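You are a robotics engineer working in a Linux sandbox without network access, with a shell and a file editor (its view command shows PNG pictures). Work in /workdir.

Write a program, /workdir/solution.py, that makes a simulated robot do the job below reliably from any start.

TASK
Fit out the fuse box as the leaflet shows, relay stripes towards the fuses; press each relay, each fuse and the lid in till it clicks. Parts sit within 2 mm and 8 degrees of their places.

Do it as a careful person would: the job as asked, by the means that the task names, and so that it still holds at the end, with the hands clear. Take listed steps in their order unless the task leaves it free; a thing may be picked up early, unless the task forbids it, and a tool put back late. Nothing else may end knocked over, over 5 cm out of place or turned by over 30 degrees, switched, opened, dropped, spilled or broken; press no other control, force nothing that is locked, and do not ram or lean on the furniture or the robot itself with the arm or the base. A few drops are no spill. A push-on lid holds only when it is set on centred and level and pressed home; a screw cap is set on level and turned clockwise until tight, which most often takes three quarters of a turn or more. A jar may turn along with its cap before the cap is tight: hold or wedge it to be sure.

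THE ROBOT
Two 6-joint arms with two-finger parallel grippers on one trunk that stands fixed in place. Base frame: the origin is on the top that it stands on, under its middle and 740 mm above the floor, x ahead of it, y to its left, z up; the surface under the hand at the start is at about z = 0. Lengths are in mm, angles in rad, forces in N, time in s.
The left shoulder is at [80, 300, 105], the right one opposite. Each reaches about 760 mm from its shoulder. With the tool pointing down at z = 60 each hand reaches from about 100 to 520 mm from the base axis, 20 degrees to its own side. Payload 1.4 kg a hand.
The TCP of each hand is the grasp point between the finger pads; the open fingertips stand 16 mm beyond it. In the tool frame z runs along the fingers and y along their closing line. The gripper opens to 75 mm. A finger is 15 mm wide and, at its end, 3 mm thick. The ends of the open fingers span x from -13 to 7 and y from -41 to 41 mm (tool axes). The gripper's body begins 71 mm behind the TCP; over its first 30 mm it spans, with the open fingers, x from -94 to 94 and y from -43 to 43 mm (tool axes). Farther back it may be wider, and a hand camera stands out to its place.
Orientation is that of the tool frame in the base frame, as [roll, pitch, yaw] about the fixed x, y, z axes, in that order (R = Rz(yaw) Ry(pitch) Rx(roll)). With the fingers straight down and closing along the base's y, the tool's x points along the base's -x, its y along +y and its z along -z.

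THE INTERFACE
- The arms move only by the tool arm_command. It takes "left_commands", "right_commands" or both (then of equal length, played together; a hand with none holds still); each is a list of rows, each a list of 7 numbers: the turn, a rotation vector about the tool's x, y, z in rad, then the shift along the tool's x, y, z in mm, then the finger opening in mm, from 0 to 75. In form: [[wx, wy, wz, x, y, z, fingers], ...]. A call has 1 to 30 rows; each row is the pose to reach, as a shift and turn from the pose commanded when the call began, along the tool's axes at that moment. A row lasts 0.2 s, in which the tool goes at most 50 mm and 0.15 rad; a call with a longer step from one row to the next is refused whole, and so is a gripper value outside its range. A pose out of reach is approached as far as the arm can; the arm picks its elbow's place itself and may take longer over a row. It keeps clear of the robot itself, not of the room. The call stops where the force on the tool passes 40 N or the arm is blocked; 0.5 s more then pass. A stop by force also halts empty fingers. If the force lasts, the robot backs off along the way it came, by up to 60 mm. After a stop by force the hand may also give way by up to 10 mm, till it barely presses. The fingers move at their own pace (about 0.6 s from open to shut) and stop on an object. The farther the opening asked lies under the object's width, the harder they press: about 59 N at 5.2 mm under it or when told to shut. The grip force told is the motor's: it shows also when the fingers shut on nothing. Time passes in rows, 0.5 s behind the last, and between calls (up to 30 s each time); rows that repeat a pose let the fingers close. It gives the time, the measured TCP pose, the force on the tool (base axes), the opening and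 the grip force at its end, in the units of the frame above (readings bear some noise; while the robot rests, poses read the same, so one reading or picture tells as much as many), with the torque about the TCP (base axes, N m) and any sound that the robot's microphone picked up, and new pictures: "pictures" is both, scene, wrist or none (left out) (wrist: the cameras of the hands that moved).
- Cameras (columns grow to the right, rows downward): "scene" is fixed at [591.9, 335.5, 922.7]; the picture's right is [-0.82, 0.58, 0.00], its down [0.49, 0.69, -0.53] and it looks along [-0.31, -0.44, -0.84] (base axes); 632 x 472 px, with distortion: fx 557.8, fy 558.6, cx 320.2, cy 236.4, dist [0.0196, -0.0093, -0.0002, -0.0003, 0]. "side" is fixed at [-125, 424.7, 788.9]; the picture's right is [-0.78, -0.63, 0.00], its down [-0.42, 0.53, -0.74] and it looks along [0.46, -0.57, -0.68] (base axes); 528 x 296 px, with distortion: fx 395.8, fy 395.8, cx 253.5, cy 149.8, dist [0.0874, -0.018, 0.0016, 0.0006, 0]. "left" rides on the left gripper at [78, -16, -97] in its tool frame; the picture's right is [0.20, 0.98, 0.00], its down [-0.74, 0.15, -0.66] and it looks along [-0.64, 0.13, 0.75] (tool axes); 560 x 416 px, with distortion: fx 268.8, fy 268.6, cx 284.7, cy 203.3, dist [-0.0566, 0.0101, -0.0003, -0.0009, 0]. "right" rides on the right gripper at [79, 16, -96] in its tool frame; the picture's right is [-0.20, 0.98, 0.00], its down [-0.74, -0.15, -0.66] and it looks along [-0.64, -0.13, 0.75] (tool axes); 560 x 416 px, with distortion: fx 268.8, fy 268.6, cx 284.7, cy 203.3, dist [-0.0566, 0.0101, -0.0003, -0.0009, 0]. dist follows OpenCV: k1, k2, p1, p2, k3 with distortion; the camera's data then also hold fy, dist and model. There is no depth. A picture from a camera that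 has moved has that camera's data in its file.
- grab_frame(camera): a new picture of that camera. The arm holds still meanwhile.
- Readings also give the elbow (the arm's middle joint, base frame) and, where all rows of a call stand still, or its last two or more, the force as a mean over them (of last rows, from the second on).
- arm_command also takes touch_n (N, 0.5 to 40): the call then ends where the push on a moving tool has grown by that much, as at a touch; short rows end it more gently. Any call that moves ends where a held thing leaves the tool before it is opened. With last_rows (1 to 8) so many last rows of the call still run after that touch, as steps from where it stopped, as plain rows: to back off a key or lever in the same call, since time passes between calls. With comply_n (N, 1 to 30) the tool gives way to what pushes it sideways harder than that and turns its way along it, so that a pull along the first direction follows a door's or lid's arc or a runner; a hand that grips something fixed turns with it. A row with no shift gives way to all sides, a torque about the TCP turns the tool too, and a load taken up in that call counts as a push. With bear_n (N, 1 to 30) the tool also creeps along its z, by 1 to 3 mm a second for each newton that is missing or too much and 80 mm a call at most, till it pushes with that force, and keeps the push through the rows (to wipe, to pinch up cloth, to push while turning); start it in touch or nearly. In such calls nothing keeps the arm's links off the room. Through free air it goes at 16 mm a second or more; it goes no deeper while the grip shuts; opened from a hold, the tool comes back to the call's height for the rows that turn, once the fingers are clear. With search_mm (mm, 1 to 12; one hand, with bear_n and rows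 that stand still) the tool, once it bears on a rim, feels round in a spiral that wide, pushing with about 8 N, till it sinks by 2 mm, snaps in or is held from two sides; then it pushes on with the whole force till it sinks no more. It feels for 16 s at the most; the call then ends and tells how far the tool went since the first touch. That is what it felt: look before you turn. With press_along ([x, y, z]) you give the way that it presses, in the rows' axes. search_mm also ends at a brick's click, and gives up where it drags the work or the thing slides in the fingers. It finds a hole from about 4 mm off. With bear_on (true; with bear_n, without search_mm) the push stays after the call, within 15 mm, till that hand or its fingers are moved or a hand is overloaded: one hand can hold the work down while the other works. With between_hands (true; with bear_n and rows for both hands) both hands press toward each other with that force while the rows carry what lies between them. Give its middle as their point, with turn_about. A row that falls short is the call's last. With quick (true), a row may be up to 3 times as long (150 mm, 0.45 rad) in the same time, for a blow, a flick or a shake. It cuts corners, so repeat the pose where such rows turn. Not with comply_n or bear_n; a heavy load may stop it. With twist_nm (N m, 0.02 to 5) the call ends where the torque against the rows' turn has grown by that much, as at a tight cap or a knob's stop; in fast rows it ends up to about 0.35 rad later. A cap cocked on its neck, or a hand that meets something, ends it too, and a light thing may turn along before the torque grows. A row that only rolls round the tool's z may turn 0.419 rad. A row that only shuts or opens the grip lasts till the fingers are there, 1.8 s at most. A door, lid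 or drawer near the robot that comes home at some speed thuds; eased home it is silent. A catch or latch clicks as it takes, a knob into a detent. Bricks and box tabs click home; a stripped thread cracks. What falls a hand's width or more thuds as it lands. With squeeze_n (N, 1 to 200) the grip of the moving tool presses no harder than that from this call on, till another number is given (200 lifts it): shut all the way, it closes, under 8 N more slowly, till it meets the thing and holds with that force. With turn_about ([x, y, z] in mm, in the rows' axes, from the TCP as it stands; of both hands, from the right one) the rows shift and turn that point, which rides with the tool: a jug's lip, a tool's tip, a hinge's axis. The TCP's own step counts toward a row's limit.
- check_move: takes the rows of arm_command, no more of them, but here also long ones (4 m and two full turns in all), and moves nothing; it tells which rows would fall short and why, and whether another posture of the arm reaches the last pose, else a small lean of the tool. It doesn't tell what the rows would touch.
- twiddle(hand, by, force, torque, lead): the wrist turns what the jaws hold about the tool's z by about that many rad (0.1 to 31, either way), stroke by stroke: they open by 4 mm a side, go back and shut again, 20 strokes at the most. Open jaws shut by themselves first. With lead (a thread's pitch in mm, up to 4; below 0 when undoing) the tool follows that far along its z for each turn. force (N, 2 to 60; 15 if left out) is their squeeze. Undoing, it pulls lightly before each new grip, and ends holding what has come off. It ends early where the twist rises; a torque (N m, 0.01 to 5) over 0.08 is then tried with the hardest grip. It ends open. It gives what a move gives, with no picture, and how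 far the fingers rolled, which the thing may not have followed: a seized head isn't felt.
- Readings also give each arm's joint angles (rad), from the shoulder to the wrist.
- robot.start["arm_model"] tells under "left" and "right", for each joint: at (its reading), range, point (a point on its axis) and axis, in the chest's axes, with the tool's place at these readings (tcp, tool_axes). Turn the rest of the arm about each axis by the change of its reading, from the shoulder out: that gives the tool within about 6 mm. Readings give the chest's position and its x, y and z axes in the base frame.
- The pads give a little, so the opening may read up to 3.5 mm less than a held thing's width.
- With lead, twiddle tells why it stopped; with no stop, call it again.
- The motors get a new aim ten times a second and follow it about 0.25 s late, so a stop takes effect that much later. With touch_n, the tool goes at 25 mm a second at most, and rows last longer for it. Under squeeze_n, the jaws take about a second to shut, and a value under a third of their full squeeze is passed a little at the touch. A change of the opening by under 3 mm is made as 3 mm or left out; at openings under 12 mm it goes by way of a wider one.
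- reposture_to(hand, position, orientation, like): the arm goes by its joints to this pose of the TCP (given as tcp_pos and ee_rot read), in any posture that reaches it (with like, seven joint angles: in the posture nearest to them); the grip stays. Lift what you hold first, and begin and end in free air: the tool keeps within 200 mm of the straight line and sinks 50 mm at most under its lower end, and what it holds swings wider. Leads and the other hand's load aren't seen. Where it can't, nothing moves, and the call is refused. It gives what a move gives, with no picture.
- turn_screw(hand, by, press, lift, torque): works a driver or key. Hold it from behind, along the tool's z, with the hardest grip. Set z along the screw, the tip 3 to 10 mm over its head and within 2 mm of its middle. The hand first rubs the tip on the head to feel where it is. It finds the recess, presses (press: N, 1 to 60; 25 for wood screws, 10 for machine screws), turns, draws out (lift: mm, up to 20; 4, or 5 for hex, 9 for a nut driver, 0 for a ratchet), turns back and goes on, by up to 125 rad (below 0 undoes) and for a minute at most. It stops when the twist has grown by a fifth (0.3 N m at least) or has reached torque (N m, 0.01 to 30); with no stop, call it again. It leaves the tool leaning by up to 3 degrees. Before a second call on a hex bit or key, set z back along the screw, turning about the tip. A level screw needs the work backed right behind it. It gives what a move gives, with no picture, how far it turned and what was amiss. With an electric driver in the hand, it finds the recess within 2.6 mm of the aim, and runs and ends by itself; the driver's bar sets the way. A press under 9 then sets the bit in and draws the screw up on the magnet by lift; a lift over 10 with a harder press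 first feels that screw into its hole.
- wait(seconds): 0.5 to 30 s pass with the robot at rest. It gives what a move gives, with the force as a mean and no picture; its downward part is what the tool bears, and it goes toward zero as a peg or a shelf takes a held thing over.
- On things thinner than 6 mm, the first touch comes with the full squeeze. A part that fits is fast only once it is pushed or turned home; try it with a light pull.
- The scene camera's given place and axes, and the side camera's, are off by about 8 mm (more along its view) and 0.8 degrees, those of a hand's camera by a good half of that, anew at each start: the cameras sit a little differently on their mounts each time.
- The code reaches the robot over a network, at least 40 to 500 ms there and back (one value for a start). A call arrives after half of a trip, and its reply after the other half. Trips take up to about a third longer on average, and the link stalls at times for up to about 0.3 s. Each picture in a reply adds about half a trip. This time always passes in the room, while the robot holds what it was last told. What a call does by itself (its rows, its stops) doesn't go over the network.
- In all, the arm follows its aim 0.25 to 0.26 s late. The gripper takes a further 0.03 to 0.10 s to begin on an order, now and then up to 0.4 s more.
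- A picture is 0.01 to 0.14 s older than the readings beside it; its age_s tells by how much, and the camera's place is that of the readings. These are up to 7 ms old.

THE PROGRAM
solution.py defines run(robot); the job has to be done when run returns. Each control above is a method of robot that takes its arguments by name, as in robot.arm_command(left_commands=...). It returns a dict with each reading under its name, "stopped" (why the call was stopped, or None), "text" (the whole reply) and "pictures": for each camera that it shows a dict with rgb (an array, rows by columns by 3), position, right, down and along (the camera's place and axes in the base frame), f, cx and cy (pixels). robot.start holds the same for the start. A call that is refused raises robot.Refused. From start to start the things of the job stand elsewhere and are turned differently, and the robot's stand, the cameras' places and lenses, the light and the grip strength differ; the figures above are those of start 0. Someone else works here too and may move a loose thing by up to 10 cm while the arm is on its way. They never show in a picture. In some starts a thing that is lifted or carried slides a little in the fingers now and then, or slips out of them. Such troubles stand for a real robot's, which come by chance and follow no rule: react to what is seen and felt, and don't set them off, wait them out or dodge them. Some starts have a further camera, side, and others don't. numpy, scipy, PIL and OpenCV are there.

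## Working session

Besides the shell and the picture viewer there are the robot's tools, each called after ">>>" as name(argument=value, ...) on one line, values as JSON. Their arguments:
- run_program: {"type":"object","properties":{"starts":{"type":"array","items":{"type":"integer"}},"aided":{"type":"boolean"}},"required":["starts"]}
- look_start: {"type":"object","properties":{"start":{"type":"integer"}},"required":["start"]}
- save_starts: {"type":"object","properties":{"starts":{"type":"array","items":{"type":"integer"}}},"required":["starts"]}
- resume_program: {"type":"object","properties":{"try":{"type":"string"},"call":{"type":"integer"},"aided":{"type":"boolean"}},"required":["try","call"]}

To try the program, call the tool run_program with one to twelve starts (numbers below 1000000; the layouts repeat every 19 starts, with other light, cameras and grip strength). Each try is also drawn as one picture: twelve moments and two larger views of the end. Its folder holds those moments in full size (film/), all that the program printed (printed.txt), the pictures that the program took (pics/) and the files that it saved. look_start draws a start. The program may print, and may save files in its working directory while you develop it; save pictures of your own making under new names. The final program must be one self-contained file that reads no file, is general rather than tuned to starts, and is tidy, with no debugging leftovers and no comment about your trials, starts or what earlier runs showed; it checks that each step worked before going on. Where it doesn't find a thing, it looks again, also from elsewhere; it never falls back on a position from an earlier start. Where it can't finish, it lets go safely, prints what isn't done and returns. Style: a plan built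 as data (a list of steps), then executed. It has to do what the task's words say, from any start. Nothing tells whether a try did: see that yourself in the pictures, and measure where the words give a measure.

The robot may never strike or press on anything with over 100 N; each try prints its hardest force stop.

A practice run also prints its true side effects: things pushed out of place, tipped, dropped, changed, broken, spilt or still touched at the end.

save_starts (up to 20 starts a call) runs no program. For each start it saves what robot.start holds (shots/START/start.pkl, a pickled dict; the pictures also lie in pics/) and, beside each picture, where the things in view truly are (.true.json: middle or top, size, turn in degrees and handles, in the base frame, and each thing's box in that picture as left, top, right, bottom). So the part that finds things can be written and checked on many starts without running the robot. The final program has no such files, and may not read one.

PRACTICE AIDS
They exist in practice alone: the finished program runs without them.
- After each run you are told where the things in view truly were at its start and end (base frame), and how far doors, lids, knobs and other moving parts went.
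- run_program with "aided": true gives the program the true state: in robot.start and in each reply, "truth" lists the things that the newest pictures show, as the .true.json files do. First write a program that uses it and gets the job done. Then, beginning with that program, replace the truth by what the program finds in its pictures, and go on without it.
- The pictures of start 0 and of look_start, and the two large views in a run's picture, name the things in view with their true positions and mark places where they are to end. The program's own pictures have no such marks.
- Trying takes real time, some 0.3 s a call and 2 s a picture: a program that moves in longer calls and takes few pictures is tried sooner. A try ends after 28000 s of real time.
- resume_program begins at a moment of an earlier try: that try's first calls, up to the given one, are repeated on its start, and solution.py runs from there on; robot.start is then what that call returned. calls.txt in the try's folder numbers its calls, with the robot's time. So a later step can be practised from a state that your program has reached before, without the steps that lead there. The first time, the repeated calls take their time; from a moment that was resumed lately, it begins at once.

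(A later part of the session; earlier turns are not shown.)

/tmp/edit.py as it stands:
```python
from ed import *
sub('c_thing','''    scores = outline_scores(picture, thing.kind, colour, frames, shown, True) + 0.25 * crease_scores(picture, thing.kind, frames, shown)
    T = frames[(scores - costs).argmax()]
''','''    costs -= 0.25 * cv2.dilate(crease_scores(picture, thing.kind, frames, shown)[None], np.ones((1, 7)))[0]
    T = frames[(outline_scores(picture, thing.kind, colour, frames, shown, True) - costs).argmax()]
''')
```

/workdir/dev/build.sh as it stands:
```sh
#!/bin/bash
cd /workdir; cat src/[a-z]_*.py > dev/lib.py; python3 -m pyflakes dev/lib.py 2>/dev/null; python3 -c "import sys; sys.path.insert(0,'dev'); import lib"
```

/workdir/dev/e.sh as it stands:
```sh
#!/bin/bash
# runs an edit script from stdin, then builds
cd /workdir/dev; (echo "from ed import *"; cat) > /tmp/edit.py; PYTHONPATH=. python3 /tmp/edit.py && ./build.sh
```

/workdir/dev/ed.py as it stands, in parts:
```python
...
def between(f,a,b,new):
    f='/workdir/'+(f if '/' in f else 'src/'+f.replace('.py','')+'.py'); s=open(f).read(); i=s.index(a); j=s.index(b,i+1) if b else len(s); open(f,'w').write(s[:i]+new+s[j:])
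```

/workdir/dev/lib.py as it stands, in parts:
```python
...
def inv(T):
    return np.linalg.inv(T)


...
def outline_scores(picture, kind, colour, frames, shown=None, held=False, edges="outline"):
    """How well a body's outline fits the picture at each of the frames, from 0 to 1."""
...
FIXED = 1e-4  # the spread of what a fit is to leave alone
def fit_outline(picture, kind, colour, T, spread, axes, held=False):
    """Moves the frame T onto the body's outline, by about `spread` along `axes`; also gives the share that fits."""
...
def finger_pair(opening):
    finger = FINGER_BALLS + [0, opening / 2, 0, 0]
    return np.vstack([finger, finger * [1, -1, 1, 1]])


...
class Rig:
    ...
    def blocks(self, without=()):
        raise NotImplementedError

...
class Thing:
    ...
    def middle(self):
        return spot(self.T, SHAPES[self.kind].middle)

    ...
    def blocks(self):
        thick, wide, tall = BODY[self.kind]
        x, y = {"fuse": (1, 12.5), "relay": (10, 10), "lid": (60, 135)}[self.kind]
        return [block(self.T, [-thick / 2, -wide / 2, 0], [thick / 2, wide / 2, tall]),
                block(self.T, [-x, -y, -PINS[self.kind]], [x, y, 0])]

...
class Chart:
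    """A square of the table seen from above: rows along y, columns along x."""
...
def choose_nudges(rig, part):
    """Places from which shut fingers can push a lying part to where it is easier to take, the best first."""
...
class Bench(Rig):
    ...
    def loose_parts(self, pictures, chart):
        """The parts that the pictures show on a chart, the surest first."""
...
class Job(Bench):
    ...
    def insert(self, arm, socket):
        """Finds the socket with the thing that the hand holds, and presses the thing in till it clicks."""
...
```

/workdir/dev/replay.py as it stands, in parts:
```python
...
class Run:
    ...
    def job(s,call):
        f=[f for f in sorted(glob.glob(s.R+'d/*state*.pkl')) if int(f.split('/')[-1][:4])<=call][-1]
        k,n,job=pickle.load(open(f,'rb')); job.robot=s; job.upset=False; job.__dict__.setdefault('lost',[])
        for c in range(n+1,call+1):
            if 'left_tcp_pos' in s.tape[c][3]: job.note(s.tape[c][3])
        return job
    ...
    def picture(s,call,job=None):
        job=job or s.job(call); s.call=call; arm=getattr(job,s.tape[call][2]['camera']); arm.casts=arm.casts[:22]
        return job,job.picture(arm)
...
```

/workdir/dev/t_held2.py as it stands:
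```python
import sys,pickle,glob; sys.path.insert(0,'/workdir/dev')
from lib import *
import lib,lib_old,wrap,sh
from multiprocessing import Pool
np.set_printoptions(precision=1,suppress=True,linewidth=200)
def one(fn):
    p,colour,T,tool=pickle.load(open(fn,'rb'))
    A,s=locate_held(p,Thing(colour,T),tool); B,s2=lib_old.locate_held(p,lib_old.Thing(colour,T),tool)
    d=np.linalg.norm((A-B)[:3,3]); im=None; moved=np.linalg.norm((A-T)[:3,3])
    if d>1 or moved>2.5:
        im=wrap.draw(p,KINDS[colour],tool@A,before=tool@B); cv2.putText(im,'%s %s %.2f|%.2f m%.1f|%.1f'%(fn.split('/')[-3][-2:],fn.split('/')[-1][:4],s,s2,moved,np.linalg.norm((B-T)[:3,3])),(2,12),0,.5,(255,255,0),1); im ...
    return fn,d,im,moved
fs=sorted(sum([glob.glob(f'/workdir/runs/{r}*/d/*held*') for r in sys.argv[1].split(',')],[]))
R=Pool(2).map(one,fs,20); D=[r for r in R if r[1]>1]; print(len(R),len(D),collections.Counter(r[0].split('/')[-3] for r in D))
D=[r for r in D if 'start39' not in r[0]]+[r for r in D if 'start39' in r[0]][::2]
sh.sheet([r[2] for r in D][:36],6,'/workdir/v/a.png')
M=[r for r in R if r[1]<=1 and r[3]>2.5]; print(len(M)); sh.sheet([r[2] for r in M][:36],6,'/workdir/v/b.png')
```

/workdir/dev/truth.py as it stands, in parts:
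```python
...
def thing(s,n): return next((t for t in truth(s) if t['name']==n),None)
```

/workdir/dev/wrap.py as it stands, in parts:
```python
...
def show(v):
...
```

View /workdir/v/a.png

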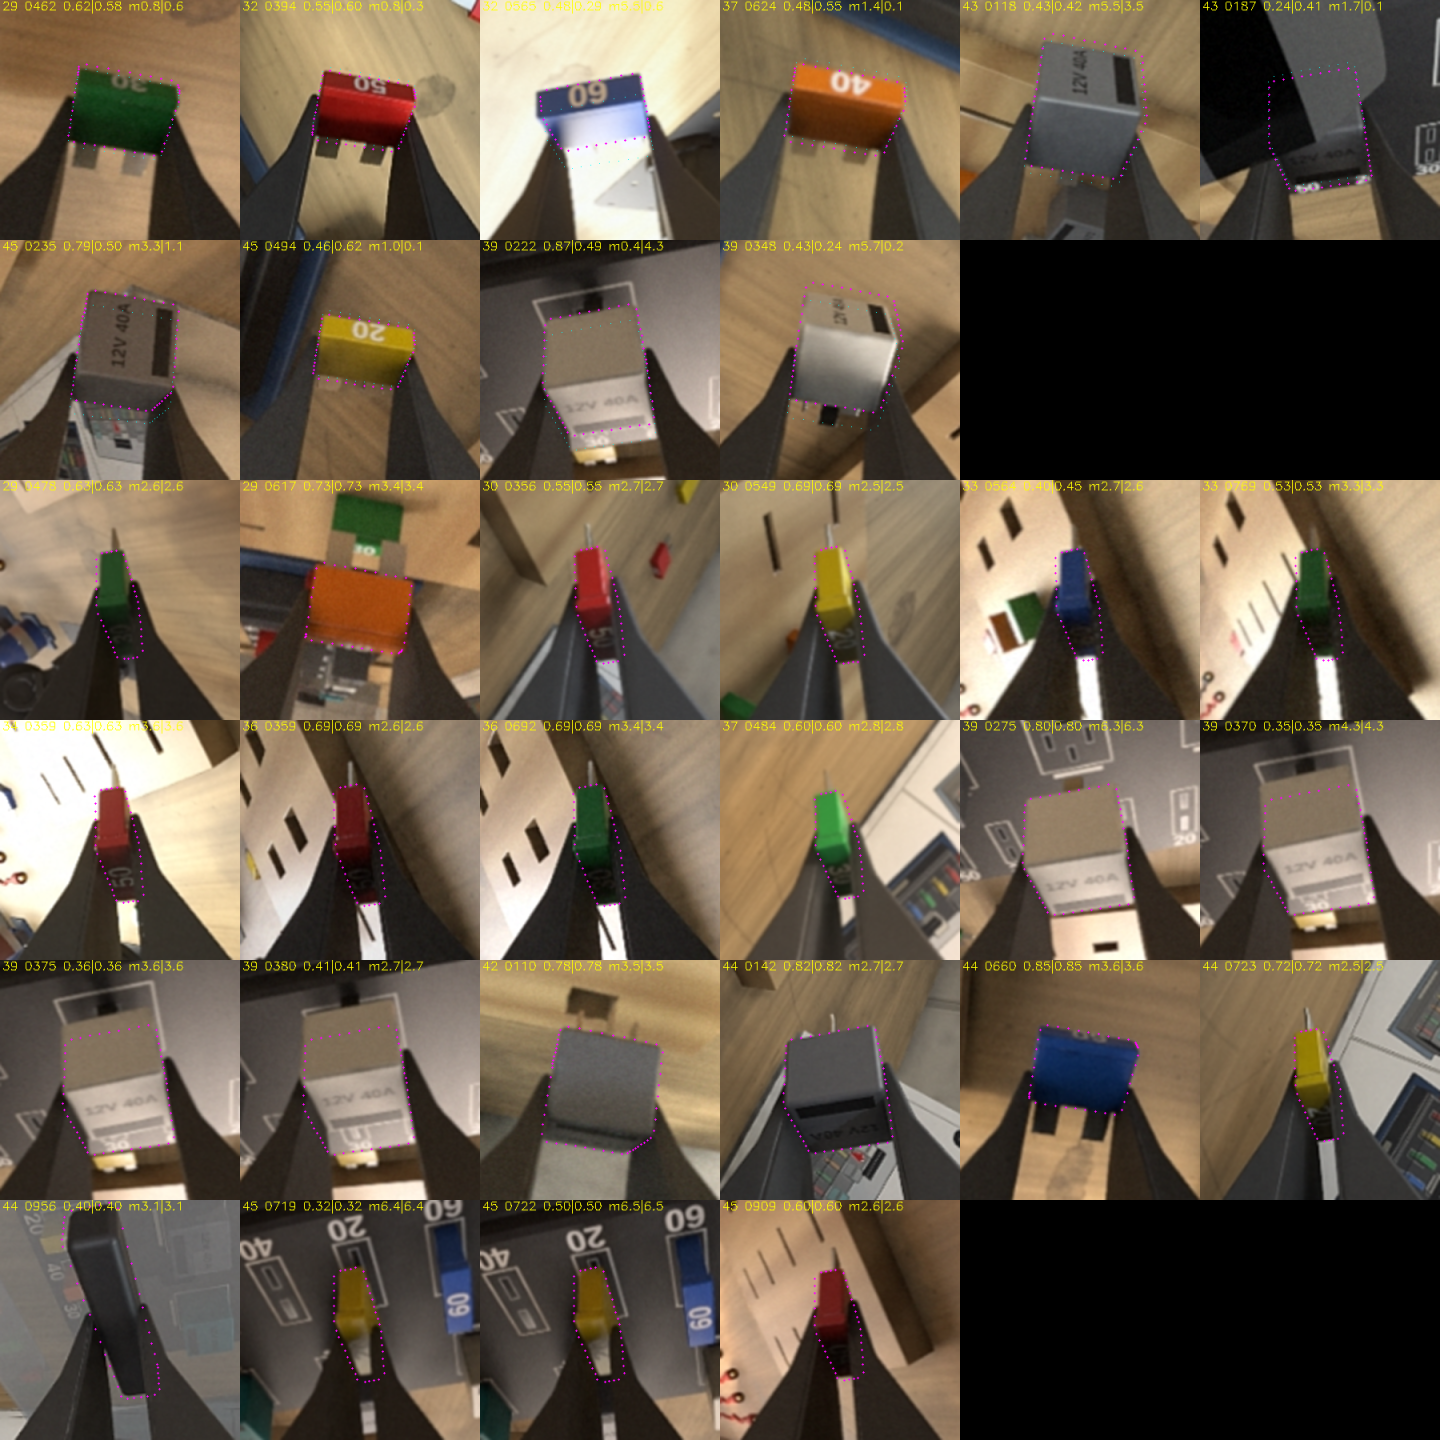

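```bash
cd /workdir; dev/e.sh <<'E'
between('c_thing','''    T = frames[(outline_scores(picture, thing.kind, colour, frames, shown, True) - costs)''','''def locate_offered''','''    best = (outline_scores(picture, thing.kind, colour, frames, shown, True) - costs).argmax()
    slid, stayed = (fit_outline(picture, thing.kind, colour, each, [FIXED] * 3 + [0.5, 0.3, FIXED], inv(each) @ axes, True)
                    for each in (frames[best], T))
    T, share = slid if slid[1] > stayed[1] + 0.04 * (abs(slides[best]) > 2) else stayed
    return inv(tool) @ T, share


''')
E
python3 dev/t_held2.py 033,034; python3 -c "
import cv2,numpy as np
a=cv2.imread('v/a.png');cv2.imwrite('v/a.png',cv2.resize(a,None,fx=.8,fy=.8,interpolation=cv2.INTER_AREA))"
```

```text
1454 17 Counter({'034_start39': 7, '033_start30': 2, '033_start32': 2, '033_start29': 1, '033_start31': 1, '033_start37': 1, '034_start43': 1, '034_start44': 1, '034_start45': 1})
19
```

View /workdir/v/a.png

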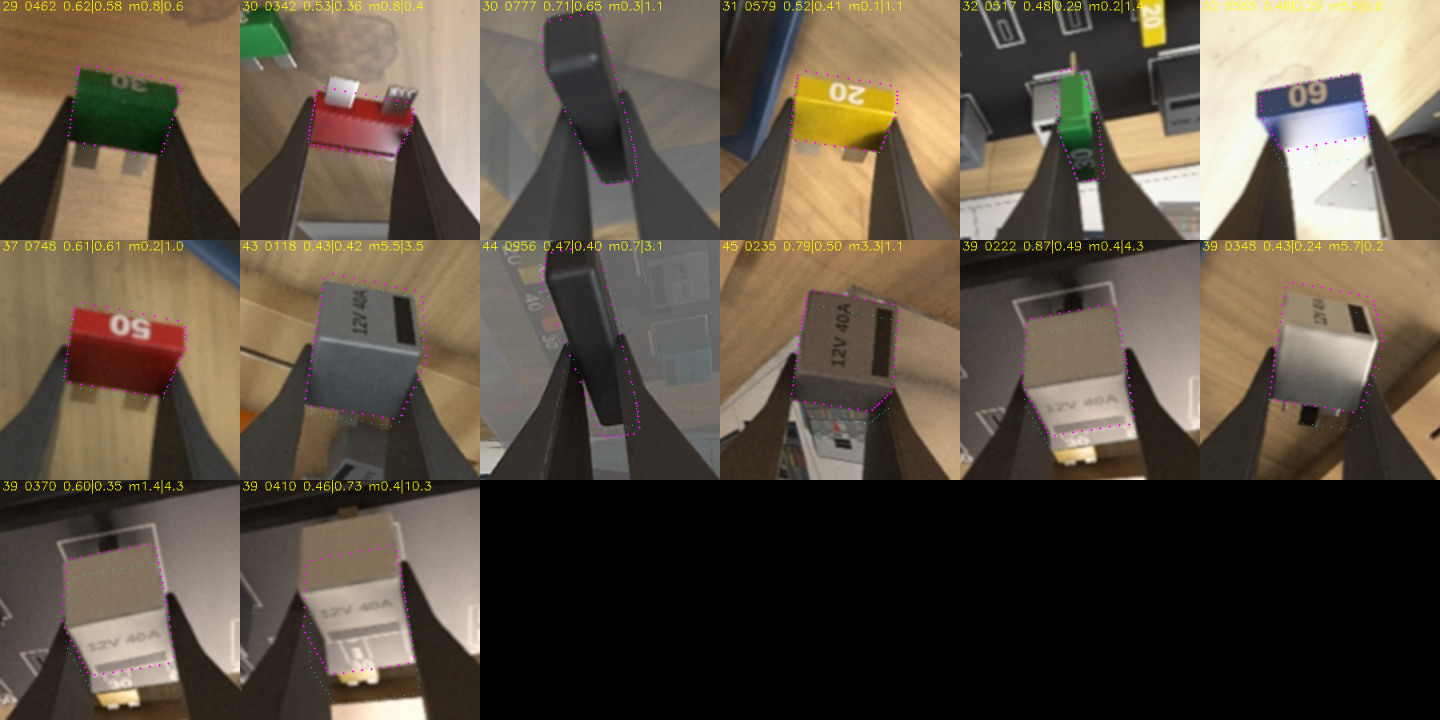

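```bash
cd /workdir; cat > /tmp/t.py <<'E'
import sys; sys.path.insert(0,'/workdir/dev')
from replay import *
for name,colour in (('034_start41','yellow'),('034_start47','orange')):
    r=Run(name); L=[l for l in r.log if 'in_the_way' in l][0]; c=int(L.split()[0]); print(L)
    calls=[k for k in r.pics if k<=c]; job,p=r.picture(calls[-1]); job.upset=True
    mid=np.array(re.findall(r'\[(.*?)\]',L)[0].split(),float)
    part=[x for x in job.loose_parts([p],Chart(mid,140,2)) if x.colour==colour][0]
    job.parts=[x for x in job.parts if x.colour!=colour]+[part]
    print(show(part),[show(g) for g in choose_grips(job,part,job.arms)[:3]],[show(g) for g in choose_nudges(job,part)[:2]])
E
python3 /tmp/t.py; dev/e.sh <<'E'
sub('h_plan','''def choose_grips(rig, part, arms):''','''def obstacles(rig, part):
    """The blocks that the fingers must keep clear of at a part: not the one that it lies on."""
    level = part.middle[2] - BODY[part.kind][0] / 2 if abs(part.T[2, 2]) < 0.7 else 0
    return [(T, half) for T, half in rig.blocks((part,)) + ROBOT if T[2, 3] + abs(T[2, :3]) @ half > level + 1]


def choose_grips(rig, part, arms):''')
sub('h_plan','''    blocks, found = rig.blocks((part,)) + ROBOT, []''','''    blocks, found = obstacles(rig, part), []''')
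sub('h_plan','''found = rig.blocks((part,)) + ROBOT, finger_pair(0), []''','''found = obstacles(rig, part), finger_pair(0), []''')
E
python3 /tmp/t.py
```

```text
 688 1308.2      in_the_way <yellow [370.6 253.5  24.3] z[-0.5 -0.9  0. ] fit0.97>
<yellow [370.6 253.5  24.3] z[-0.5 -0.9  0. ] fit0.97> [] []
 797 1516.6      in_the_way <orange [263.5 -69.5  54.3] z[-1.   0.1 -0. ] fit0.95>
<orange [263.4 -69.4  54.3] z[-1.   0.1  0. ] fit0.32> [] []
 688 1308.2      in_the_way <yellow [370.6 253.5  24.3] z[-0.5 -0.9  0. ] fit0.97>
<yellow [370.6 253.5  24.3] z[-0.5 -0.9  0. ] fit0.97> ['<grip left w29 o43 ready1 s7.0>', '<grip left w29 o43 ready1 s6.1>', '<grip left w29 o43 ready1 s6.0>'] ['<grip left w0 o0 ready0 s6.5>[ 0.3 -1.   0. ]', '<grip left w0 o0 ready0 s6.5>[ 0.3 -1.   0. ]']
 797 1516.6      in_the_way <orange [263.5 -69.5  54.3] z[-1.   0.1 -0. ] fit0.95>
<orange [263.4 -69.4  54.3] z[-1.   0.1  0. ] fit0.32> ['<grip right w29 o43 ready0 s6.7>', '<grip left w29 o43 ready0 s6.3>', '<grip right w29 o43 ready0 s6.3>'] ['<grip left w0 o0 ready0 s4.4>[0. 1. 0.]', '<grip right w0 o0 ready0 s4.4>[0. 1. 0.]']
```

>>> run_program(starts=[39,43,42,62,60,66,50,46,48,49], aided=true)

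```text
start 39: the program ran to its end; ended at 2030 s after 1000 calls; force stops 1, the hardest at 40 N; side effects: none; picture: runs/035_start39/film.png
truly, at the start (base frame, mm): fuse box middle [356.0, -124.0, 25.0], turned -174.0 degrees; red fuse middle [120.0, 232.0, 4.0], turned 155.0 degrees; yellow fuse middle [407.0, 27.0, 4.0], turned -86.0 degrees; green fuse middle [531.0, 89.0, 4.0], turned 135.0 degrees; blue fuse middle [214.0, 167.0, 4.0], turned 96.0 degrees; yellow fuse middle [187.0, 36.0, 4.0], turned 97.0 degrees; orange fuse middle [324.0, 163.0, 24.0], turned 90.0 degrees; green fuse middle [324.0, 118.0, 24.0], turned 90.0 degrees; red fuse middle [445.0, 295.0, 4.0], turned -106.0 degrees; grey relay middle [387.0, 172.0, 28.0], turned 90.0 degrees; white relay middle [387.0, 108.0, 28.0], turned 90.0 degrees; grey relay middle [517.0, 205.0, 14.0], turned -123.0 degrees; teal relay middle [338.0, 296.0, 14.0], turned -61.0 degrees; clear lid middle [309.0, -408.0, 40.0], turned 153.0 degrees; lid board middle [306.0, -383.0, 5.0], turned -102.0 degrees; fuse and relay board middle [355.0, 140.0, 10.0], turned -90.0 degrees
truly, at the end (base frame, mm): fuse box middle [356.0, -124.0, 25.0], turned -174.0 degrees; red fuse middle [245.0, -108.0, 55.0], turned 6.0 degrees; yellow fuse middle [338.0, -99.0, 55.0], turned 6.0 degrees; green fuse middle [399.0, -92.0, 55.0], turned -174.0 degrees; blue fuse middle [369.0, -96.0, 55.0], turned -174.0 degrees; yellow fuse middle [430.0, -89.0, 54.0], turned -174.0 degrees; orange fuse middle [307.0, -102.0, 55.0], turned 6.0 degrees; green fuse middle [276.0, -105.0, 55.0], turned 6.0 degrees; red fuse middle [461.0, -86.0, 55.0], turned 6.0 degrees; grey relay middle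 [328.0, -157.0, 58.0], turned 6.0 degrees; white relay middle [390.0, -151.0, 58.0], turned 6.0 degrees; grey relay middle [452.0, -144.0, 58.0], turned 6.0 degrees; teal relay middle [267.0, -163.0, 58.0], turned 6.0 degrees; clear lid middle [356.0, -124.0, 71.0], turned -174.0 degrees; red plug middle [257.0, 472.0, 8.0], turned 0.0 degrees; lid board middle [306.0, -383.0, 5.0], turned -102.0 degrees
relay 3, grey: the relay's stripe can't be made out
relay 4, teal: the teal relay has left the fingers
fuse 8, red: stopped on the way: the held thing left the tool
reached 15 call 1000 t 2030 cpu 170

start 43: the program ran to its end; ended at 1382 s after 603 calls; force stops 0; side effects: none; picture: runs/035_start43/film.png
truly, at the start (base frame, mm): fuse box middle [214.0, -206.0, 25.0], turned 81.0 degrees; red fuse middle [103.0, 162.0, 4.0], turned -18.0 degrees; yellow fuse middle [287.0, 294.0, 4.0], turned 7.0 degrees; green fuse middle [338.0, 257.0, 4.0], turned -168.0 degrees; blue fuse middle [403.0, -50.0, 4.0], turned 70.0 degrees; yellow fuse middle [219.0, 204.0, 4.0], turned 97.0 degrees; orange fuse middle [274.0, 112.0, 24.0], turned 90.0 degrees; green fuse middle [274.0, 67.0, 24.0], turned 90.0 degrees; red fuse middle [343.0, -142.0, 4.0], turned -150.0 degrees; grey relay middle [337.0, 122.0, 28.0], turned 90.0 degrees; white relay middle [337.0, 58.0, 28.0], turned 90.0 degrees; grey relay middle [251.0, 224.0, 14.0], turned 97.0 degrees; teal relay middle [473.0, 104.0, 14.0], turned 87.0 degrees; clear lid middle [311.0, -519.0, 40.0], turned 33.0 degrees; fuse box leaflet middle [563.0, -148.0, 133.0], turned -85.0 degrees; lid board middle [309.0, -470.0, 5.0], turned -86.0 degrees
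truly, at the end (base frame, mm): fuse box middle [214.0, -206.0, 25.0], turned 81.0 degrees; red fuse middle [103.0, 162.0, 4.0], turned -18.0 degrees; yellow fuse middle [287.0, 294.0, 4.0], turned 7.0 degrees; green fuse middle [338.0, 257.0, 4.0], turned -168.0 degrees; blue fuse middle [403.0, -50.0, 4.0], turned 70.0 degrees; yellow fuse middle [219.0, 204.0, 4.0], turned 97.0 degrees; orange fuse middle [274.0, 113.0, 24.0], turned 90.0 degrees; green fuse middle [274.0, 68.0, 24.0], turned 90.0 degrees; red fuse middle [343.0, -142.0, 4.0], turned -150.0 degrees; grey relay middle [337.0, 122.0, 28.0], turned 90.0 degrees; white relay middle [243.0, -115.0, 64.0], turned -10.0 degrees; grey relay middle [170.0, -293.0, 58.0], turned -99.0 degrees; teal relay middle [473.0, 104.0, 14.0], turned 87.0 degrees; clear lid middle [311.0, -519.0, 40.0], turned 33.0 degrees; lid board middle [309.0, -470.0, 5.0], turned -86.0 degrees; black plug middle [277.0, 467.0, 8.0], turned 0.0 degrees
relay 2, white: stopped on the way: the held thing left the tool
relay 2, white: no white relay is to be seen
relay 2, white: no white relay is to be seen
relay 2, white: no white relay is to be seen
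relay 2, white: no white relay is to be seen
GAVE UP at 2 relay 2, white call 601

start 42: the program ran to its end; ended at 2238 s after 1002 calls; force stops 0; side effects: none; picture: runs/035_start42/film.png
truly, at the start (base frame, mm): fuse box middle [310.0, -90.0, 25.0], turned -90.0 degrees; red fuse middle [585.0, 264.0, 4.0], turned -74.0 degrees; yellow fuse middle [184.0, 18.0, 4.0], turned -116.0 degrees; green fuse middle [101.0, 29.0, 4.0], turned 96.0 degrees; blue fuse middle [371.0, 348.0, 4.0], turned -91.0 degrees; yellow fuse middle [436.0, 6.0, 4.0], turned 47.0 degrees; orange fuse middle [324.0, 213.0, 24.0], turned 90.0 degrees; green fuse middle [324.0, 168.0, 24.0], turned 90.0 degrees; red fuse middle [496.0, 64.0, 4.0], turned -107.0 degrees; grey relay middle [387.0, 222.0, 28.0], turned 90.0 degrees; white relay middle [387.0, 158.0, 28.0], turned 90.0 degrees; grey relay middle [168.0, 291.0, 14.0], turned 156.0 degrees; teal relay middle [272.0, 306.0, 14.0], turned 166.0 degrees; clear lid middle [350.0, -360.0, 40.0], turned 173.0 degrees; lid board middle [362.0, -392.0, 5.0], turned -90.0 degrees; fuse and relay board middle [355.0, 190.0, 10.0], turned -90.0 degrees
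truly, at the end (base frame, mm): fuse box middle [310.0, -90.0, 25.0], turned -90.0 degrees; red fuse middle [283.0, 18.0, 55.0], turned -90.0 degrees; yellow fuse middle [283.0, -13.0, 55.0], turned 90.0 degrees; green fuse middle [283.0, -44.0, 55.0], turned 90.0 degrees; blue fuse middle [283.0, -75.0, 55.0], turned 90.0 degrees; yellow fuse middle [283.0, -106.0, 55.0], turned 90.0 degrees; red fuse middle [462.0, 78.0, 17.0], turned 175.0 degrees; grey relay middle [340.0, -121.0, 58.0], turned 90.0 degrees; white relay middle [340.0, -59.0, 58.0], turned 90.0 degrees; grey relay middle [340.0, 3.0, 58.0], turned 90.0 degrees; teal relay middle [340.0, -183.0, 58.0], turned 90.0 degrees; clear lid middle [350.0, -360.0, 40.0], turned 173.0 degrees; lid board middle [362.0, -392.0, 5.0], turned -90.0 degrees; red plug middle [257.0, 522.0, 8.0], turned 0.0 degrees; red plug middle [292.0, 557.0, 8.0], turned 0.0 degrees; red plug middle [187.0, 517.0, 8.0], turned 0.0 degrees
relay 1, grey: stopped on the way: the held thing left the tool
fuse 5, yellow: the fingers shut to 0 mm on the yellow fuse
fuse 5, yellow: stopped on the way: the held thing left the tool
fuse 8, red: the red fuse has left the fingers
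fuse 8, red: the fingers can't get at the red fuse
fuse 8, red: the fingers can't get at the red fuse
fuse 8, red: the fingers can't get at the red fuse
fuse 8, red: the fingers can't get at the red fuse
GAVE UP at 12 fuse 8, red call 1002

start 62: the program ran to its end; ended at 1858 s after 972 calls; force stops 0; side effects: none; picture: runs/035_start62/film.png
truly, at the start (base frame, mm): fuse box middle [214.0, -206.0, 25.0], turned 81.0 degrees; red fuse middle [103.0, 162.0, 4.0], turned -18.0 degrees; yellow fuse middle [287.0, 294.0, 4.0], turned 7.0 degrees; green fuse middle [338.0, 257.0, 4.0], turned -168.0 degrees; blue fuse middle [403.0, -50.0, 4.0], turned 70.0 degrees; yellow fuse middle [219.0, 204.0, 4.0], turned 97.0 degrees; orange fuse middle [274.0, 112.0, 24.0], turned 90.0 degrees; green fuse middle [274.0, 67.0, 24.0], turned 90.0 degrees; red fuse middle [343.0, -142.0, 4.0], turned -150.0 degrees; grey relay middle [337.0, 122.0, 28.0], turned 90.0 degrees; white relay middle [337.0, 58.0, 28.0], turned 90.0 degrees; grey relay middle [251.0, 224.0, 14.0], turned 97.0 degrees; teal relay middle [473.0, 104.0, 14.0], turned 87.0 degrees; clear lid middle [311.0, -519.0, 40.0], turned 33.0 degrees; fuse box leaflet middle [563.0, -148.0, 133.0], turned -85.0 degrees; lid board middle [309.0, -470.0, 5.0], turned -86.0 degrees
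truly, at the end (base frame, mm): fuse box middle [214.0, -206.0, 25.0], turned 81.0 degrees; red fuse middle [224.0, -317.0, 55.0], turned -99.0 degrees; yellow fuse middle [229.0, -287.0, 55.0], turned 81.0 degrees; green fuse middle [233.0, -256.0, 55.0], turned 81.0 degrees; blue fuse middle [238.0, -225.0, 55.0], turned -99.0 degrees; yellow fuse middle [243.0, -195.0, 55.0], turned -99.0 degrees; orange fuse middle [248.0, -164.0, 55.0], turned 81.0 degrees; green fuse middle [253.0, -134.0, 54.0], turned -99.0 degrees; red fuse middle [257.0, -103.0, 55.0], turned -99.0 degrees; grey relay middle [189.0, -170.0, 58.0], turned -99.0 degrees; white relay middle [180.0, -232.0, 58.0], turned -99.0 degrees; grey relay middle [170.0, -293.0, 58.0], turned -100.0 degrees; teal relay middle [199.0, -109.0, 58.0], turned -99.0 degrees; clear lid middle [214.0, -206.0, 71.0], turned 81.0 degrees; lid board middle [309.0, -470.0, 5.0], turned -86.0 degrees; black plug middle [277.0, 467.0, 8.0], turned 0.0 degrees
fuse 5, yellow: stopped on the way: the held thing left the tool
fuse 8, red: the red fuse has left the fingers
reached 15 call 972 t 1858 cpu 144

start 60: the program ran to its end; ended at 1528 s after 704 calls; force stops 0; side effects: none; picture: runs/035_start60/film.png
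truly, at the start (base frame, mm): fuse box middle [310.0, -40.0, 25.0], turned -90.0 degrees; red fuse middle [165.0, 37.0, 4.0], turned 107.0 degrees; yellow fuse middle [272.0, 366.0, 4.0], turned 89.0 degrees; green fuse middle [462.0, 20.0, 4.0], turned 24.0 degrees; blue fuse middle [170.0, 380.0, 4.0], turned 174.0 degrees; yellow fuse middle [342.0, 396.0, 4.0], turned 48.0 degrees; orange fuse middle [324.0, 262.0, 24.0], turned 90.0 degrees; green fuse middle [324.0, 217.0, 24.0], turned 90.0 degrees; red fuse middle [534.0, 325.0, 4.0], turned -63.0 degrees; grey relay middle [387.0, 272.0, 28.0], turned 90.0 degrees; white relay middle [387.0, 208.0, 28.0], turned 90.0 degrees; grey relay middle [497.0, 203.0, 14.0], turned 96.0 degrees; teal relay middle [498.0, 104.0, 14.0], turned 22.0 degrees; clear lid middle [312.0, -367.0, 40.0], turned 142.0 degrees; fuse and relay board middle [354.0, 240.0, 10.0], turned -90.0 degrees; lid board middle [348.0, -324.0, 5.0], turned -90.0 degrees
truly, at the end (base frame, mm): fuse box middle [310.0, -40.0, 25.0], turned -90.0 degrees; red fuse middle [165.0, 37.0, 4.0], turned 107.0 degrees; yellow fuse middle [272.0, 366.0, 4.0], turned 89.0 degrees; green fuse middle [462.0, 20.0, 4.0], turned 24.0 degrees; blue fuse middle [170.0, 380.0, 4.0], turned 174.0 degrees; yellow fuse middle [342.0, 396.0, 4.0], turned 48.0 degrees; orange fuse middle [324.0, 262.0, 24.0], turned 90.0 degrees; green fuse middle [324.0, 217.0, 24.0], turned 90.0 degrees; red fuse middle [534.0, 325.0, 4.0], turned -63.0 degrees; grey relay middle [340.0, 53.0, 58.0], turned 90.0 degrees; white relay middle [336.0, -9.0, 69.0], turned 90.0 degrees; grey relay middle [497.0, 203.0, 14.0], turned 96.0 degrees; teal relay middle [498.0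, 104.0, 14.0], turned 22.0 degrees; clear lid middle [312.0, -367.0, 40.0], turned 142.0 degrees; lid board middle [348.0, -324.0, 5.0], turned -90.0 degrees; red plug middle [257.0, 572.0, 8.0], turned 0.0 degrees
relay 2, white: the white relay has left the fingers
relay 2, white: no white relay is to be seen
relay 2, white: no white relay is to be seen
relay 2, white: no white relay is to be seen
relay 2, white: no white relay is to be seen
GAVE UP at 2 relay 2, white call 702

start 66: the program ran to its end; ended at 1761 s after 850 calls; force stops 0; side effects: none; picture: runs/035_start66/film.png
truly, at the start (base frame, mm): fuse box middle [316.0, -101.0, 25.0], turned -178.0 degrees; red fuse middle [142.0, 222.0, 4.0], turned 68.0 degrees; yellow fuse middle [331.0, 27.0, 4.0], turned -6.0 degrees; green fuse middle [571.0, 125.0, 4.0], turned -61.0 degrees; blue fuse middle [408.0, 18.0, 4.0], turned 6.0 degrees; yellow fuse middle [112.0, -34.0, 4.0], turned -128.0 degrees; orange fuse middle [324.0, 162.0, 24.0], turned 90.0 degrees; green fuse middle [324.0, 117.0, 24.0], turned 90.0 degrees; red fuse middle [524.0, 285.0, 4.0], turned -119.0 degrees; grey relay middle [387.0, 172.0, 28.0], turned 90.0 degrees; white relay middle [387.0, 108.0, 28.0], turned 90.0 degrees; grey relay middle [171.0, 68.0, 14.0], turned 44.0 degrees; teal relay middle [292.0, 23.0, 14.0], turned -87.0 degrees; clear lid middle [320.0, -457.0, 40.0], turned -51.0 degrees; fuse and relay board middle [354.0, 140.0, 10.0], turned -90.0 degrees; lid board middle [320.0, -453.0, 5.0], turned -92.0 degrees
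truly, at the end (base frame, mm): fuse box middle [316.0, -101.0, 25.0], turned -178.0 degrees; red fuse middle [142.0, 222.0, 4.0], turned 68.0 degrees; yellow fuse middle [331.0, 27.0, 4.0], turned -6.0 degrees; green fuse middle [571.0, 125.0, 4.0], turned -61.0 degrees; blue fuse middle [408.0, 18.0, 4.0], turned 6.0 degrees; yellow fuse middle [112.0, -34.0, 4.0], turned -128.0 degrees; orange fuse middle [324.0, 163.0, 24.0], turned 90.0 degrees; green fuse middle [324.0, 117.0, 24.0], turned 90.0 degrees; red fuse middle [524.0, 285.0, 4.0], turned -119.0 degrees; grey relay middle [410.0, -127.0, 58.0], turned 2.0 degrees; white relay middle [348.0, -130.0, 58.0], turned 2.0 degrees; grey relay middle [414.0, -72.0, 64.0], turned -96.0 degrees; teal relay middle [292.0, 23.0, 14.0], turned -87.0 degrees; clear lid middle [320.0, -457.0, 40.0], turned -51.0 degrees; lid board middle [320.0, -453.0, 5.0], turned -92.0 degrees; fuse and relay board middle [354.0, 140.0, 10.0], turned -90.0 degrees
relay 1, grey: stopped on the way: the held thing left the tool
relay 3, grey: no grey relay is to be seen
relay 3, grey: no grey relay is to be seen
relay 3, grey: no grey relay is to be seen
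relay 3, grey: no grey relay is to be seen
relay 3, grey: no grey relay is to be seen
GAVE UP at 3 relay 3, grey call 848

start 50: the program ran to its end; ended at 2353 s after 1153 calls; force stops 0; side effects: none; picture: runs/035_start50/film.png
truly, at the start (base frame, mm): fuse box middle [288.0, -168.0, 25.0], turned -163.0 degrees; red fuse middle [457.0, 280.0, 4.0], turned -51.0 degrees; yellow fuse middle [255.0, -15.0, 4.0], turned -142.0 degrees; green fuse middle [387.0, 284.0, 4.0], turned -154.0 degrees; blue fuse middle [390.0, 10.0, 4.0], turned -112.0 degrees; yellow fuse middle [323.0, 1.0, 4.0], turned 24.0 degrees; orange fuse middle [324.0, 162.0, 24.0], turned 90.0 degrees; green fuse middle [324.0, 117.0, 24.0], turned 90.0 degrees; red fuse middle [146.0, -9.0, 4.0], turned 135.0 degrees; grey relay middle [387.0, 172.0, 28.0], turned 90.0 degrees; white relay middle [387.0, 108.0, 28.0], turned 90.0 degrees; grey relay middle [514.0, 107.0, 14.0], turned 55.0 degrees; teal relay middle [259.0, 301.0, 14.0], turned -170.0 degrees; clear lid middle [319.0, -451.0, 40.0], turned 50.0 degrees; lid board middle [360.0, -424.0, 5.0], turned -94.0 degrees; fuse and relay board middle [354.0, 140.0, 10.0], turned -90.0 degrees
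truly, at the end (base frame, mm): fuse box middle [288.0, -168.0, 25.0], turned -163.0 degrees; red fuse middle [176.0, -173.0, 55.0], turned 17.0 degrees; yellow fuse middle [355.0, -120.0, 55.0], turned -163.0 degrees; green fuse middle [325.0, -129.0, 55.0], turned -163.0 degrees; blue fuse middle [295.0, -138.0, 55.0], turned 17.0 degrees; yellow fuse middle [265.0, -147.0, 54.0], turned 17.0 degrees; orange fuse middle [236.0, -156.0, 55.0], turned 17.0 degrees; green fuse middle [206.0, -164.0, 55.0], turned 17.0 degrees; red fuse middle [384.0, -111.0, 54.0], turned 17.0 degrees; grey relay middle [386.0, -170.0, 58.0], turned 16.0 degrees; white relay middle [326.0, -188.0, 58.0], turned 16.0 degrees; grey relay middle [267.0, -206.0, 58.0], turned 16.0 degrees; teal relay middle [207.0, -223.0, 58.0], turned 16.0 degrees; clear lid middle [288.0, -168.0, 71.0], turned 17.0 degrees; lid board middle [360.0, -424.0, 5.0], turned -94.0 degrees; red plug middle [257.0, 472.0, 8.0], turned 0.0 degrees
relay 2, white: stopped on the way: the held thing left the tool
fuse 1, red: the red fuse has left the fingers
fuse 3, green: the green fuse doesn't go in
reached 15 call 1153 t 2353 cpu 180

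start 46: the program ran to its end; ended at 3132 s after 1553 calls; force stops 0; side effects: none; picture: runs/035_start46/film.png
truly, at the start (base frame, mm): fuse box middle [271.0, -108.0, 25.0], turned 173.0 degrees; red fuse middle [155.0, 54.0, 4.0], turned 174.0 degrees; yellow fuse middle [282.0, 8.0, 4.0], turned 23.0 degrees; green fuse middle [334.0, 286.0, 4.0], turned -53.0 degrees; blue fuse middle [474.0, -61.0, 4.0], turned 28.0 degrees; yellow fuse middle [173.0, 249.0, 4.0], turned 171.0 degrees; orange fuse middle [324.0, 162.0, 24.0], turned 90.0 degrees; green fuse middle [324.0, 117.0, 24.0], turned 90.0 degrees; red fuse middle [451.0, 303.0, 4.0], turned -55.0 degrees; grey relay middle [387.0, 172.0, 28.0], turned 90.0 degrees; white relay middle [387.0, 108.0, 28.0], turned 90.0 degrees; grey relay middle [480.0, 4.0, 14.0], turned 88.0 degrees; teal relay middle [508.0, 177.0, 14.0], turned 107.0 degrees; clear lid middle [324.0, -393.0, 40.0], turned 170.0 degrees; lid board middle [317.0, -387.0, 5.0], turned -87.0 degrees; fuse and relay board middle [354.0, 140.0, 10.0], turned -90.0 degrees
truly, at the end (base frame, mm): fuse box middle [271.0, -108.0, 25.0], turned 173.0 degrees; red fuse middle [155.0, 54.0, 4.0], turned 174.0 degrees; yellow fuse middle [351.0, -90.0, 55.0], turned 173.0 degrees; green fuse middle [297.0, -95.0, 54.0], turned 173.0 degrees; blue fuse middle [191.0, 124.0, 4.0], turned -153.0 degrees; yellow fuse middle [173.0, 249.0, 4.0], turned 171.0 degrees; orange fuse middle [324.0, 162.0, 24.0], turned 90.0 degrees; green fuse middle [320.0, -87.0, 57.0], turned 173.0 degrees; red fuse middle [382.0, -94.0, 55.0], turned 173.0 degrees; grey relay middle [360.0, -148.0, 58.0], turned -7.0 degrees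; white relay middle [298.0, -141.0, 58.0], turned -7.0 degrees; grey relay middle [237.0, -134.0, 58.0], turned -7.0 degrees; teal relay middle [175.0, -127.0, 58.0], turned -7.0 degrees; clear lid middle [324.0, -393.0, 40.0], turned 170.0 degrees; lid board middle [317.0, -387.0, 5.0], turned -87.0 degrees; red plug middle [222.0, 502.0, 8.0], turned 0.0 degrees
relay 3, grey: the grey relay is no longer where it was
relay 4, teal: stopped on the way: the held thing left the tool
fuse 3, green: the green fuse has left the fingers
fuse 4, blue: the blue fuse doesn't go in
fuse 4, blue: the blue fuse doesn't go in
fuse 4, blue: the blue fuse doesn't go in
fuse 4, blue: the blue fuse doesn't go in
fuse 4, blue: the blue fuse doesn't go in
GAVE UP at 8 fuse 4, blue call 1546

start 48: the program ran to its end; ended at 1883 s after 1017 calls; force stops 0; side effects: none; picture: runs/035_start48/film.png
truly, at the start (base frame, mm): fuse box middle [310.0, -140.0, 25.0], turned -90.0 degrees; red fuse middle [510.0, 111.0, 4.0], turned -101.0 degrees; yellow fuse middle [65.0, 141.0, 4.0], turned -64.0 degrees; green fuse middle [457.0, -70.0, 4.0], turned 12.0 degrees; blue fuse middle [352.0, 274.0, 4.0], turned 158.0 degrees; yellow fuse middle [83.0, -5.0, 4.0], turned 64.0 degrees; orange fuse middle [324.0, 162.0, 24.0], turned 90.0 degrees; green fuse middle [324.0, 117.0, 24.0], turned 90.0 degrees; red fuse middle [200.0, 11.0, 4.0], turned -3.0 degrees; grey relay middle [387.0, 172.0, 28.0], turned 90.0 degrees; white relay middle [387.0, 108.0, 28.0], turned 90.0 degrees; grey relay middle [504.0, 237.0, 14.0], turned 65.0 degrees; teal relay middle [452.0, 254.0, 14.0], turned -44.0 degrees; clear lid middle [319.0, -465.0, 40.0], turned -52.0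 degrees; lid board middle [330.0, -427.0, 5.0], turned -80.0 degrees; fuse and relay board middle [354.0, 140.0, 10.0], turned -90.0 degrees
truly, at the end (base frame, mm): fuse box middle [310.0, -140.0, 25.0], turned -90.0 degrees; red fuse middle [283.0, -249.0, 55.0], turned -90.0 degrees; yellow fuse middle [283.0, -156.0, 55.0], turned 90.0 degrees; green fuse middle [283.0, -94.0, 55.0], turned -90.0 degrees; blue fuse middle [283.0, -125.0, 55.0], turned 90.0 degrees; yellow fuse middle [283.0, -63.0, 54.0], turned 90.0 degrees; orange fuse middle [283.0, -187.0, 55.0], turned 90.0 degrees; green fuse middle [283.0, -218.0, 55.0], turned 90.0 degrees; red fuse middle [283.0, -32.0, 55.0], turned 90.0 degrees; grey relay middle [340.0, -171.0, 58.0], turned 90.0 degrees; white relay middle [340.0, -109.0, 58.0], turned 90.0 degrees; grey relay middle [340.0, -47.0, 58.0], turned 90.0 degrees; teal relay middle [340.0, -233.0, 58.0], turned 90.0 degrees; clear lid middle [310.0, -140.0, 71.0], turned 90.0 degrees; lid board middle [330.0, -427.0, 5.0], turned -80.0 degrees
fuse 2, yellow: the yellow fuse has left the fingers
fuse 5, yellow: the yellow fuse is no longer where it was
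fuse 5, yellow: the yellow fuse is no longer where it was
fuse 7, green: the green fuse has left the fingers
reached 15 call 1017 t 1882 cpu 171

start 49: the program ran to its end; ended at 586 s after 270 calls; force stops 0; side effects: none; picture: runs/035_start49/film.png
truly, at the start (base frame, mm): fuse box middle [308.0, -114.0, 25.0], turned -27.0 degrees; red fuse middle [611.0, 184.0, 4.0], turned 97.0 degrees; yellow fuse middle [202.0, 65.0, 4.0], turned 82.0 degrees; green fuse middle [466.0, 317.0, 4.0], turned 92.0 degrees; blue fuse middle [92.0, 142.0, 4.0], turned -8.0 degrees; yellow fuse middle [566.0, 238.0, 4.0], turned -168.0 degrees; orange fuse middle [324.0, 162.0, 24.0], turned 90.0 degrees; green fuse middle [324.0, 117.0, 24.0], turned 90.0 degrees; red fuse middle [415.0, 293.0, 4.0], turned -111.0 degrees; grey relay middle [387.0, 172.0, 28.0], turned 90.0 degrees; white relay middle [387.0, 108.0, 28.0], turned 90.0 degrees; grey relay middle [496.0, 159.0, 14.0], turned -80.0 degrees; teal relay middle [530.0, 104.0, 14.0], turned -51.0 degrees; clear lid middle [321.0, -425.0, 40.0], turned 135.0 degrees; lid board middle [354.0, -424.0, 5.0], turned -80.0 degrees; fuse and relay board middle [354.0, 140.0, 10.0], turned -90.0 degrees
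truly, at the end (base frame, mm): fuse box middle [308.0, -114.0, 25.0], turned -27.0 degrees; red fuse middle [611.0, 184.0, 4.0], turned 97.0 degrees; yellow fuse middle [202.0, 65.0, 4.0], turned 82.0 degrees; green fuse middle [466.0, 317.0, 4.0], turned 92.0 degrees; blue fuse middle [92.0, 142.0, 4.0], turned -8.0 degrees; yellow fuse middle [566.0, 238.0, 4.0], turned -168.0 degrees; orange fuse middle [324.0, 163.0, 24.0], turned 90.0 degrees; green fuse middle [324.0, 118.0, 24.0], turned 90.0 degrees; red fuse middle [415.0, 293.0, 4.0], turned -111.0 degrees; grey relay middle [239.0, -45.0, 58.0], turned 152.0 degrees; white relay middle [334.0, 22.0, 19.0], turned -105.0 degrees; grey relay middle [496.0, 159.0, 14.0], turned -80.0 degrees; teal relay middle [530.0, 104.0, 14.0], turned -51.0 degrees; clear lid middle [321.0, -425.0, 40.0], turned 135.0 degrees; lid board middle [354.0, -424.0, 5.0], turned -80.0 degrees; red plug middle [257.0, 472.0, 8.0], turned 0.0 degrees
relay 2, white: stopped on the way: the held thing left the tool
relay 2, white: the fingers can't get at the white relay
relay 2, white: the fingers can't get at the white relay
relay 2, white: the fingers can't get at the white relay
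relay 2, white: the fingers can't get at the white relay
GAVE UP at 2 relay 2, white call 268
```

```bash
cd /workdir; for d in runs/03[2-5]_*; do a=$(grep -c "INJECTED" $d/log.txt); b=$(grep -c "TROUBLE.*\(left the tool\|left the fingers\)" $d/log.txt); c=$(grep -c "stopped: .*left the" $d/log.txt); [ "$a$b$c" != "000" ] && echo $d injected $a troubles $b robot-told $c; done; grep -h "TROUBLE" runs/035*/log.txt | grep -v "no place to look\|left the\|is to be seen\|get at" | cut -c1-120; grep -n "stopped:" runs/035_start39/log.txt | grep -v "stopped: None" | cut -c1-200
```

```text
runs/034_start38 injected 2 troubles 2 robot-told 0
runs/034_start39 injected 1 troubles 2 robot-told 0
runs/034_start40 injected 2 troubles 2 robot-told 0
runs/034_start41 injected 1 troubles 1 robot-told 0
runs/034_start42 injected 1 troubles 1 robot-told 0
runs/034_start44 injected 2 troubles 2 robot-told 0
runs/034_start45 injected 2 troubles 1 robot-told 0
runs/034_start47 injected 1 troubles 1 robot-told 0
runs/035_start39 injected 2 troubles 2 robot-told 0
runs/035_start42 injected 2 troubles 3 robot-told 1
runs/035_start43 injected 1 troubles 1 robot-told 0
runs/035_start46 injected 2 troubles 2 robot-told 0
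runs/035_start48 injected 2 troubles 2 robot-told 0
runs/035_start49 injected 1 troubles 1 robot-told 0
runs/035_start50 injected 2 troubles 2 robot-told 0
runs/035_start60 injected 1 troubles 1 robot-told 0
runs/035_start62 injected 2 troubles 2 robot-told 0
runs/035_start66 injected 1 troubles 1 robot-told 0
 247  523.7        TROUBLE the relay's stripe can't be made out
 586 1315.5          TROUBLE the fingers shut to 0 mm on the yellow fuse
 271  586.3        TROUBLE the grey relay is no longer where it was
 948 1952.4      TROUBLE the blue fuse doesn't go in
1096 2243.6      TROUBLE the blue fuse doesn't go in
1246 2533.5      TROUBLE the blue fuse doesn't go in
1396 2825.5      TROUBLE the blue fuse doesn't go in
1546 3119.3      TROUBLE the blue fuse doesn't go in
 679 1262.9        TROUBLE the yellow fuse is no longer where it was
 690 1282.8        TROUBLE the yellow fuse is no longer where it was
 799 1660.9      TROUBLE the green fuse doesn't go in
286: 286  600.3         !! arm_command stopped: stopped in row 3 (right hand): the force on the tool passed its limit at 40 N (the readings are from after the stop); the commanded pose is now the meas
```

```bash
cd /workdir; for s in 43 60 66 42 46 49; do grep -H "INJECTED" runs/035_start$s/log.txt | cut -c1-170; done; grep -n "TROUBLE\|STEP" runs/035_start50/log.txt | grep -v "no place" | cut -c1-110 | sed -n 1,30p
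```

```text
runs/035_start43/log.txt: 176  379.8        !! INJECTED DROP ('hover', 1, 0.6507569913142054) right white [ 250.5 -155.3  147.6]
runs/035_start60/log.txt: 210  433.7        !! INJECTED DROP ('hover', 2, 0.09311319974613598) right white [337.1  -8.  117.4]
runs/035_start66/log.txt: 124  255.1        !! INJECTED DROP ('hover', 1, 0.6364938010959185) right grey [365.4 -65.1 113.8]
runs/035_start42/log.txt: 130  319.4        !! INJECTED DROP ('offer', 1, 0.45404844966979074) left grey [172.4  99.4  61.6]
runs/035_start42/log.txt: 639 1432.5        !! INJECTED DROP ('hover', 1, 0.6452503140279653) right yellow [347.  -27.5 128.8]
runs/035_start46/log.txt: 350  753.5        !! INJECTED DROP ('offer', 1, 0.4510131769002964) left teal [424.5  64.7  96.7]
runs/035_start46/log.txt: 647 1347.7        !! INJECTED DROP ('hover', 2, 0.2079960172672512) right green [322.6 -87.9  88.6]
runs/035_start49/log.txt: 196  417.9        !! INJECTED DROP ('hover', 1, 0.3123328144189537) right white [340.9 -24.2  88.5]
1:   0    0.0  === STEP 0 find the things
108:  95  226.8  === STEP 1 relay 1, grey
166: 153  351.1  === STEP 2 relay 2, white
198: 184  422.1        TROUBLE stopped on the way: the held thing left the tool
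433: 405  894.3  === STEP 3 relay 3, grey
499: 464 1011.7  === STEP 4 relay 4, teal
564: 532 1134.5  === STEP 5 fuse 1, red
579: 547 1167.1        TROUBLE the red fuse has left the fingers
638: 609 1274.2  === STEP 6 fuse 2, yellow
688: 656 1372.8  === STEP 7 fuse 3, green
875: 799 1660.9      TROUBLE the green fuse doesn't go in
964: 879 1812.8  === STEP 8 fuse 4, blue
1008: 921 1899.7  === STEP 9 fuse 5, yellow
1052: 963 1983.6  === STEP 10 fuse 6, orange
1110:1024 2101.1  === STEP 11 fuse 7, green
1168:1081 2213.6  === STEP 12 fuse 8, red
1212:1124 2300.3  === STEP 13 lid
1242:1151 2349.8  === STEP 14 hands clear
```

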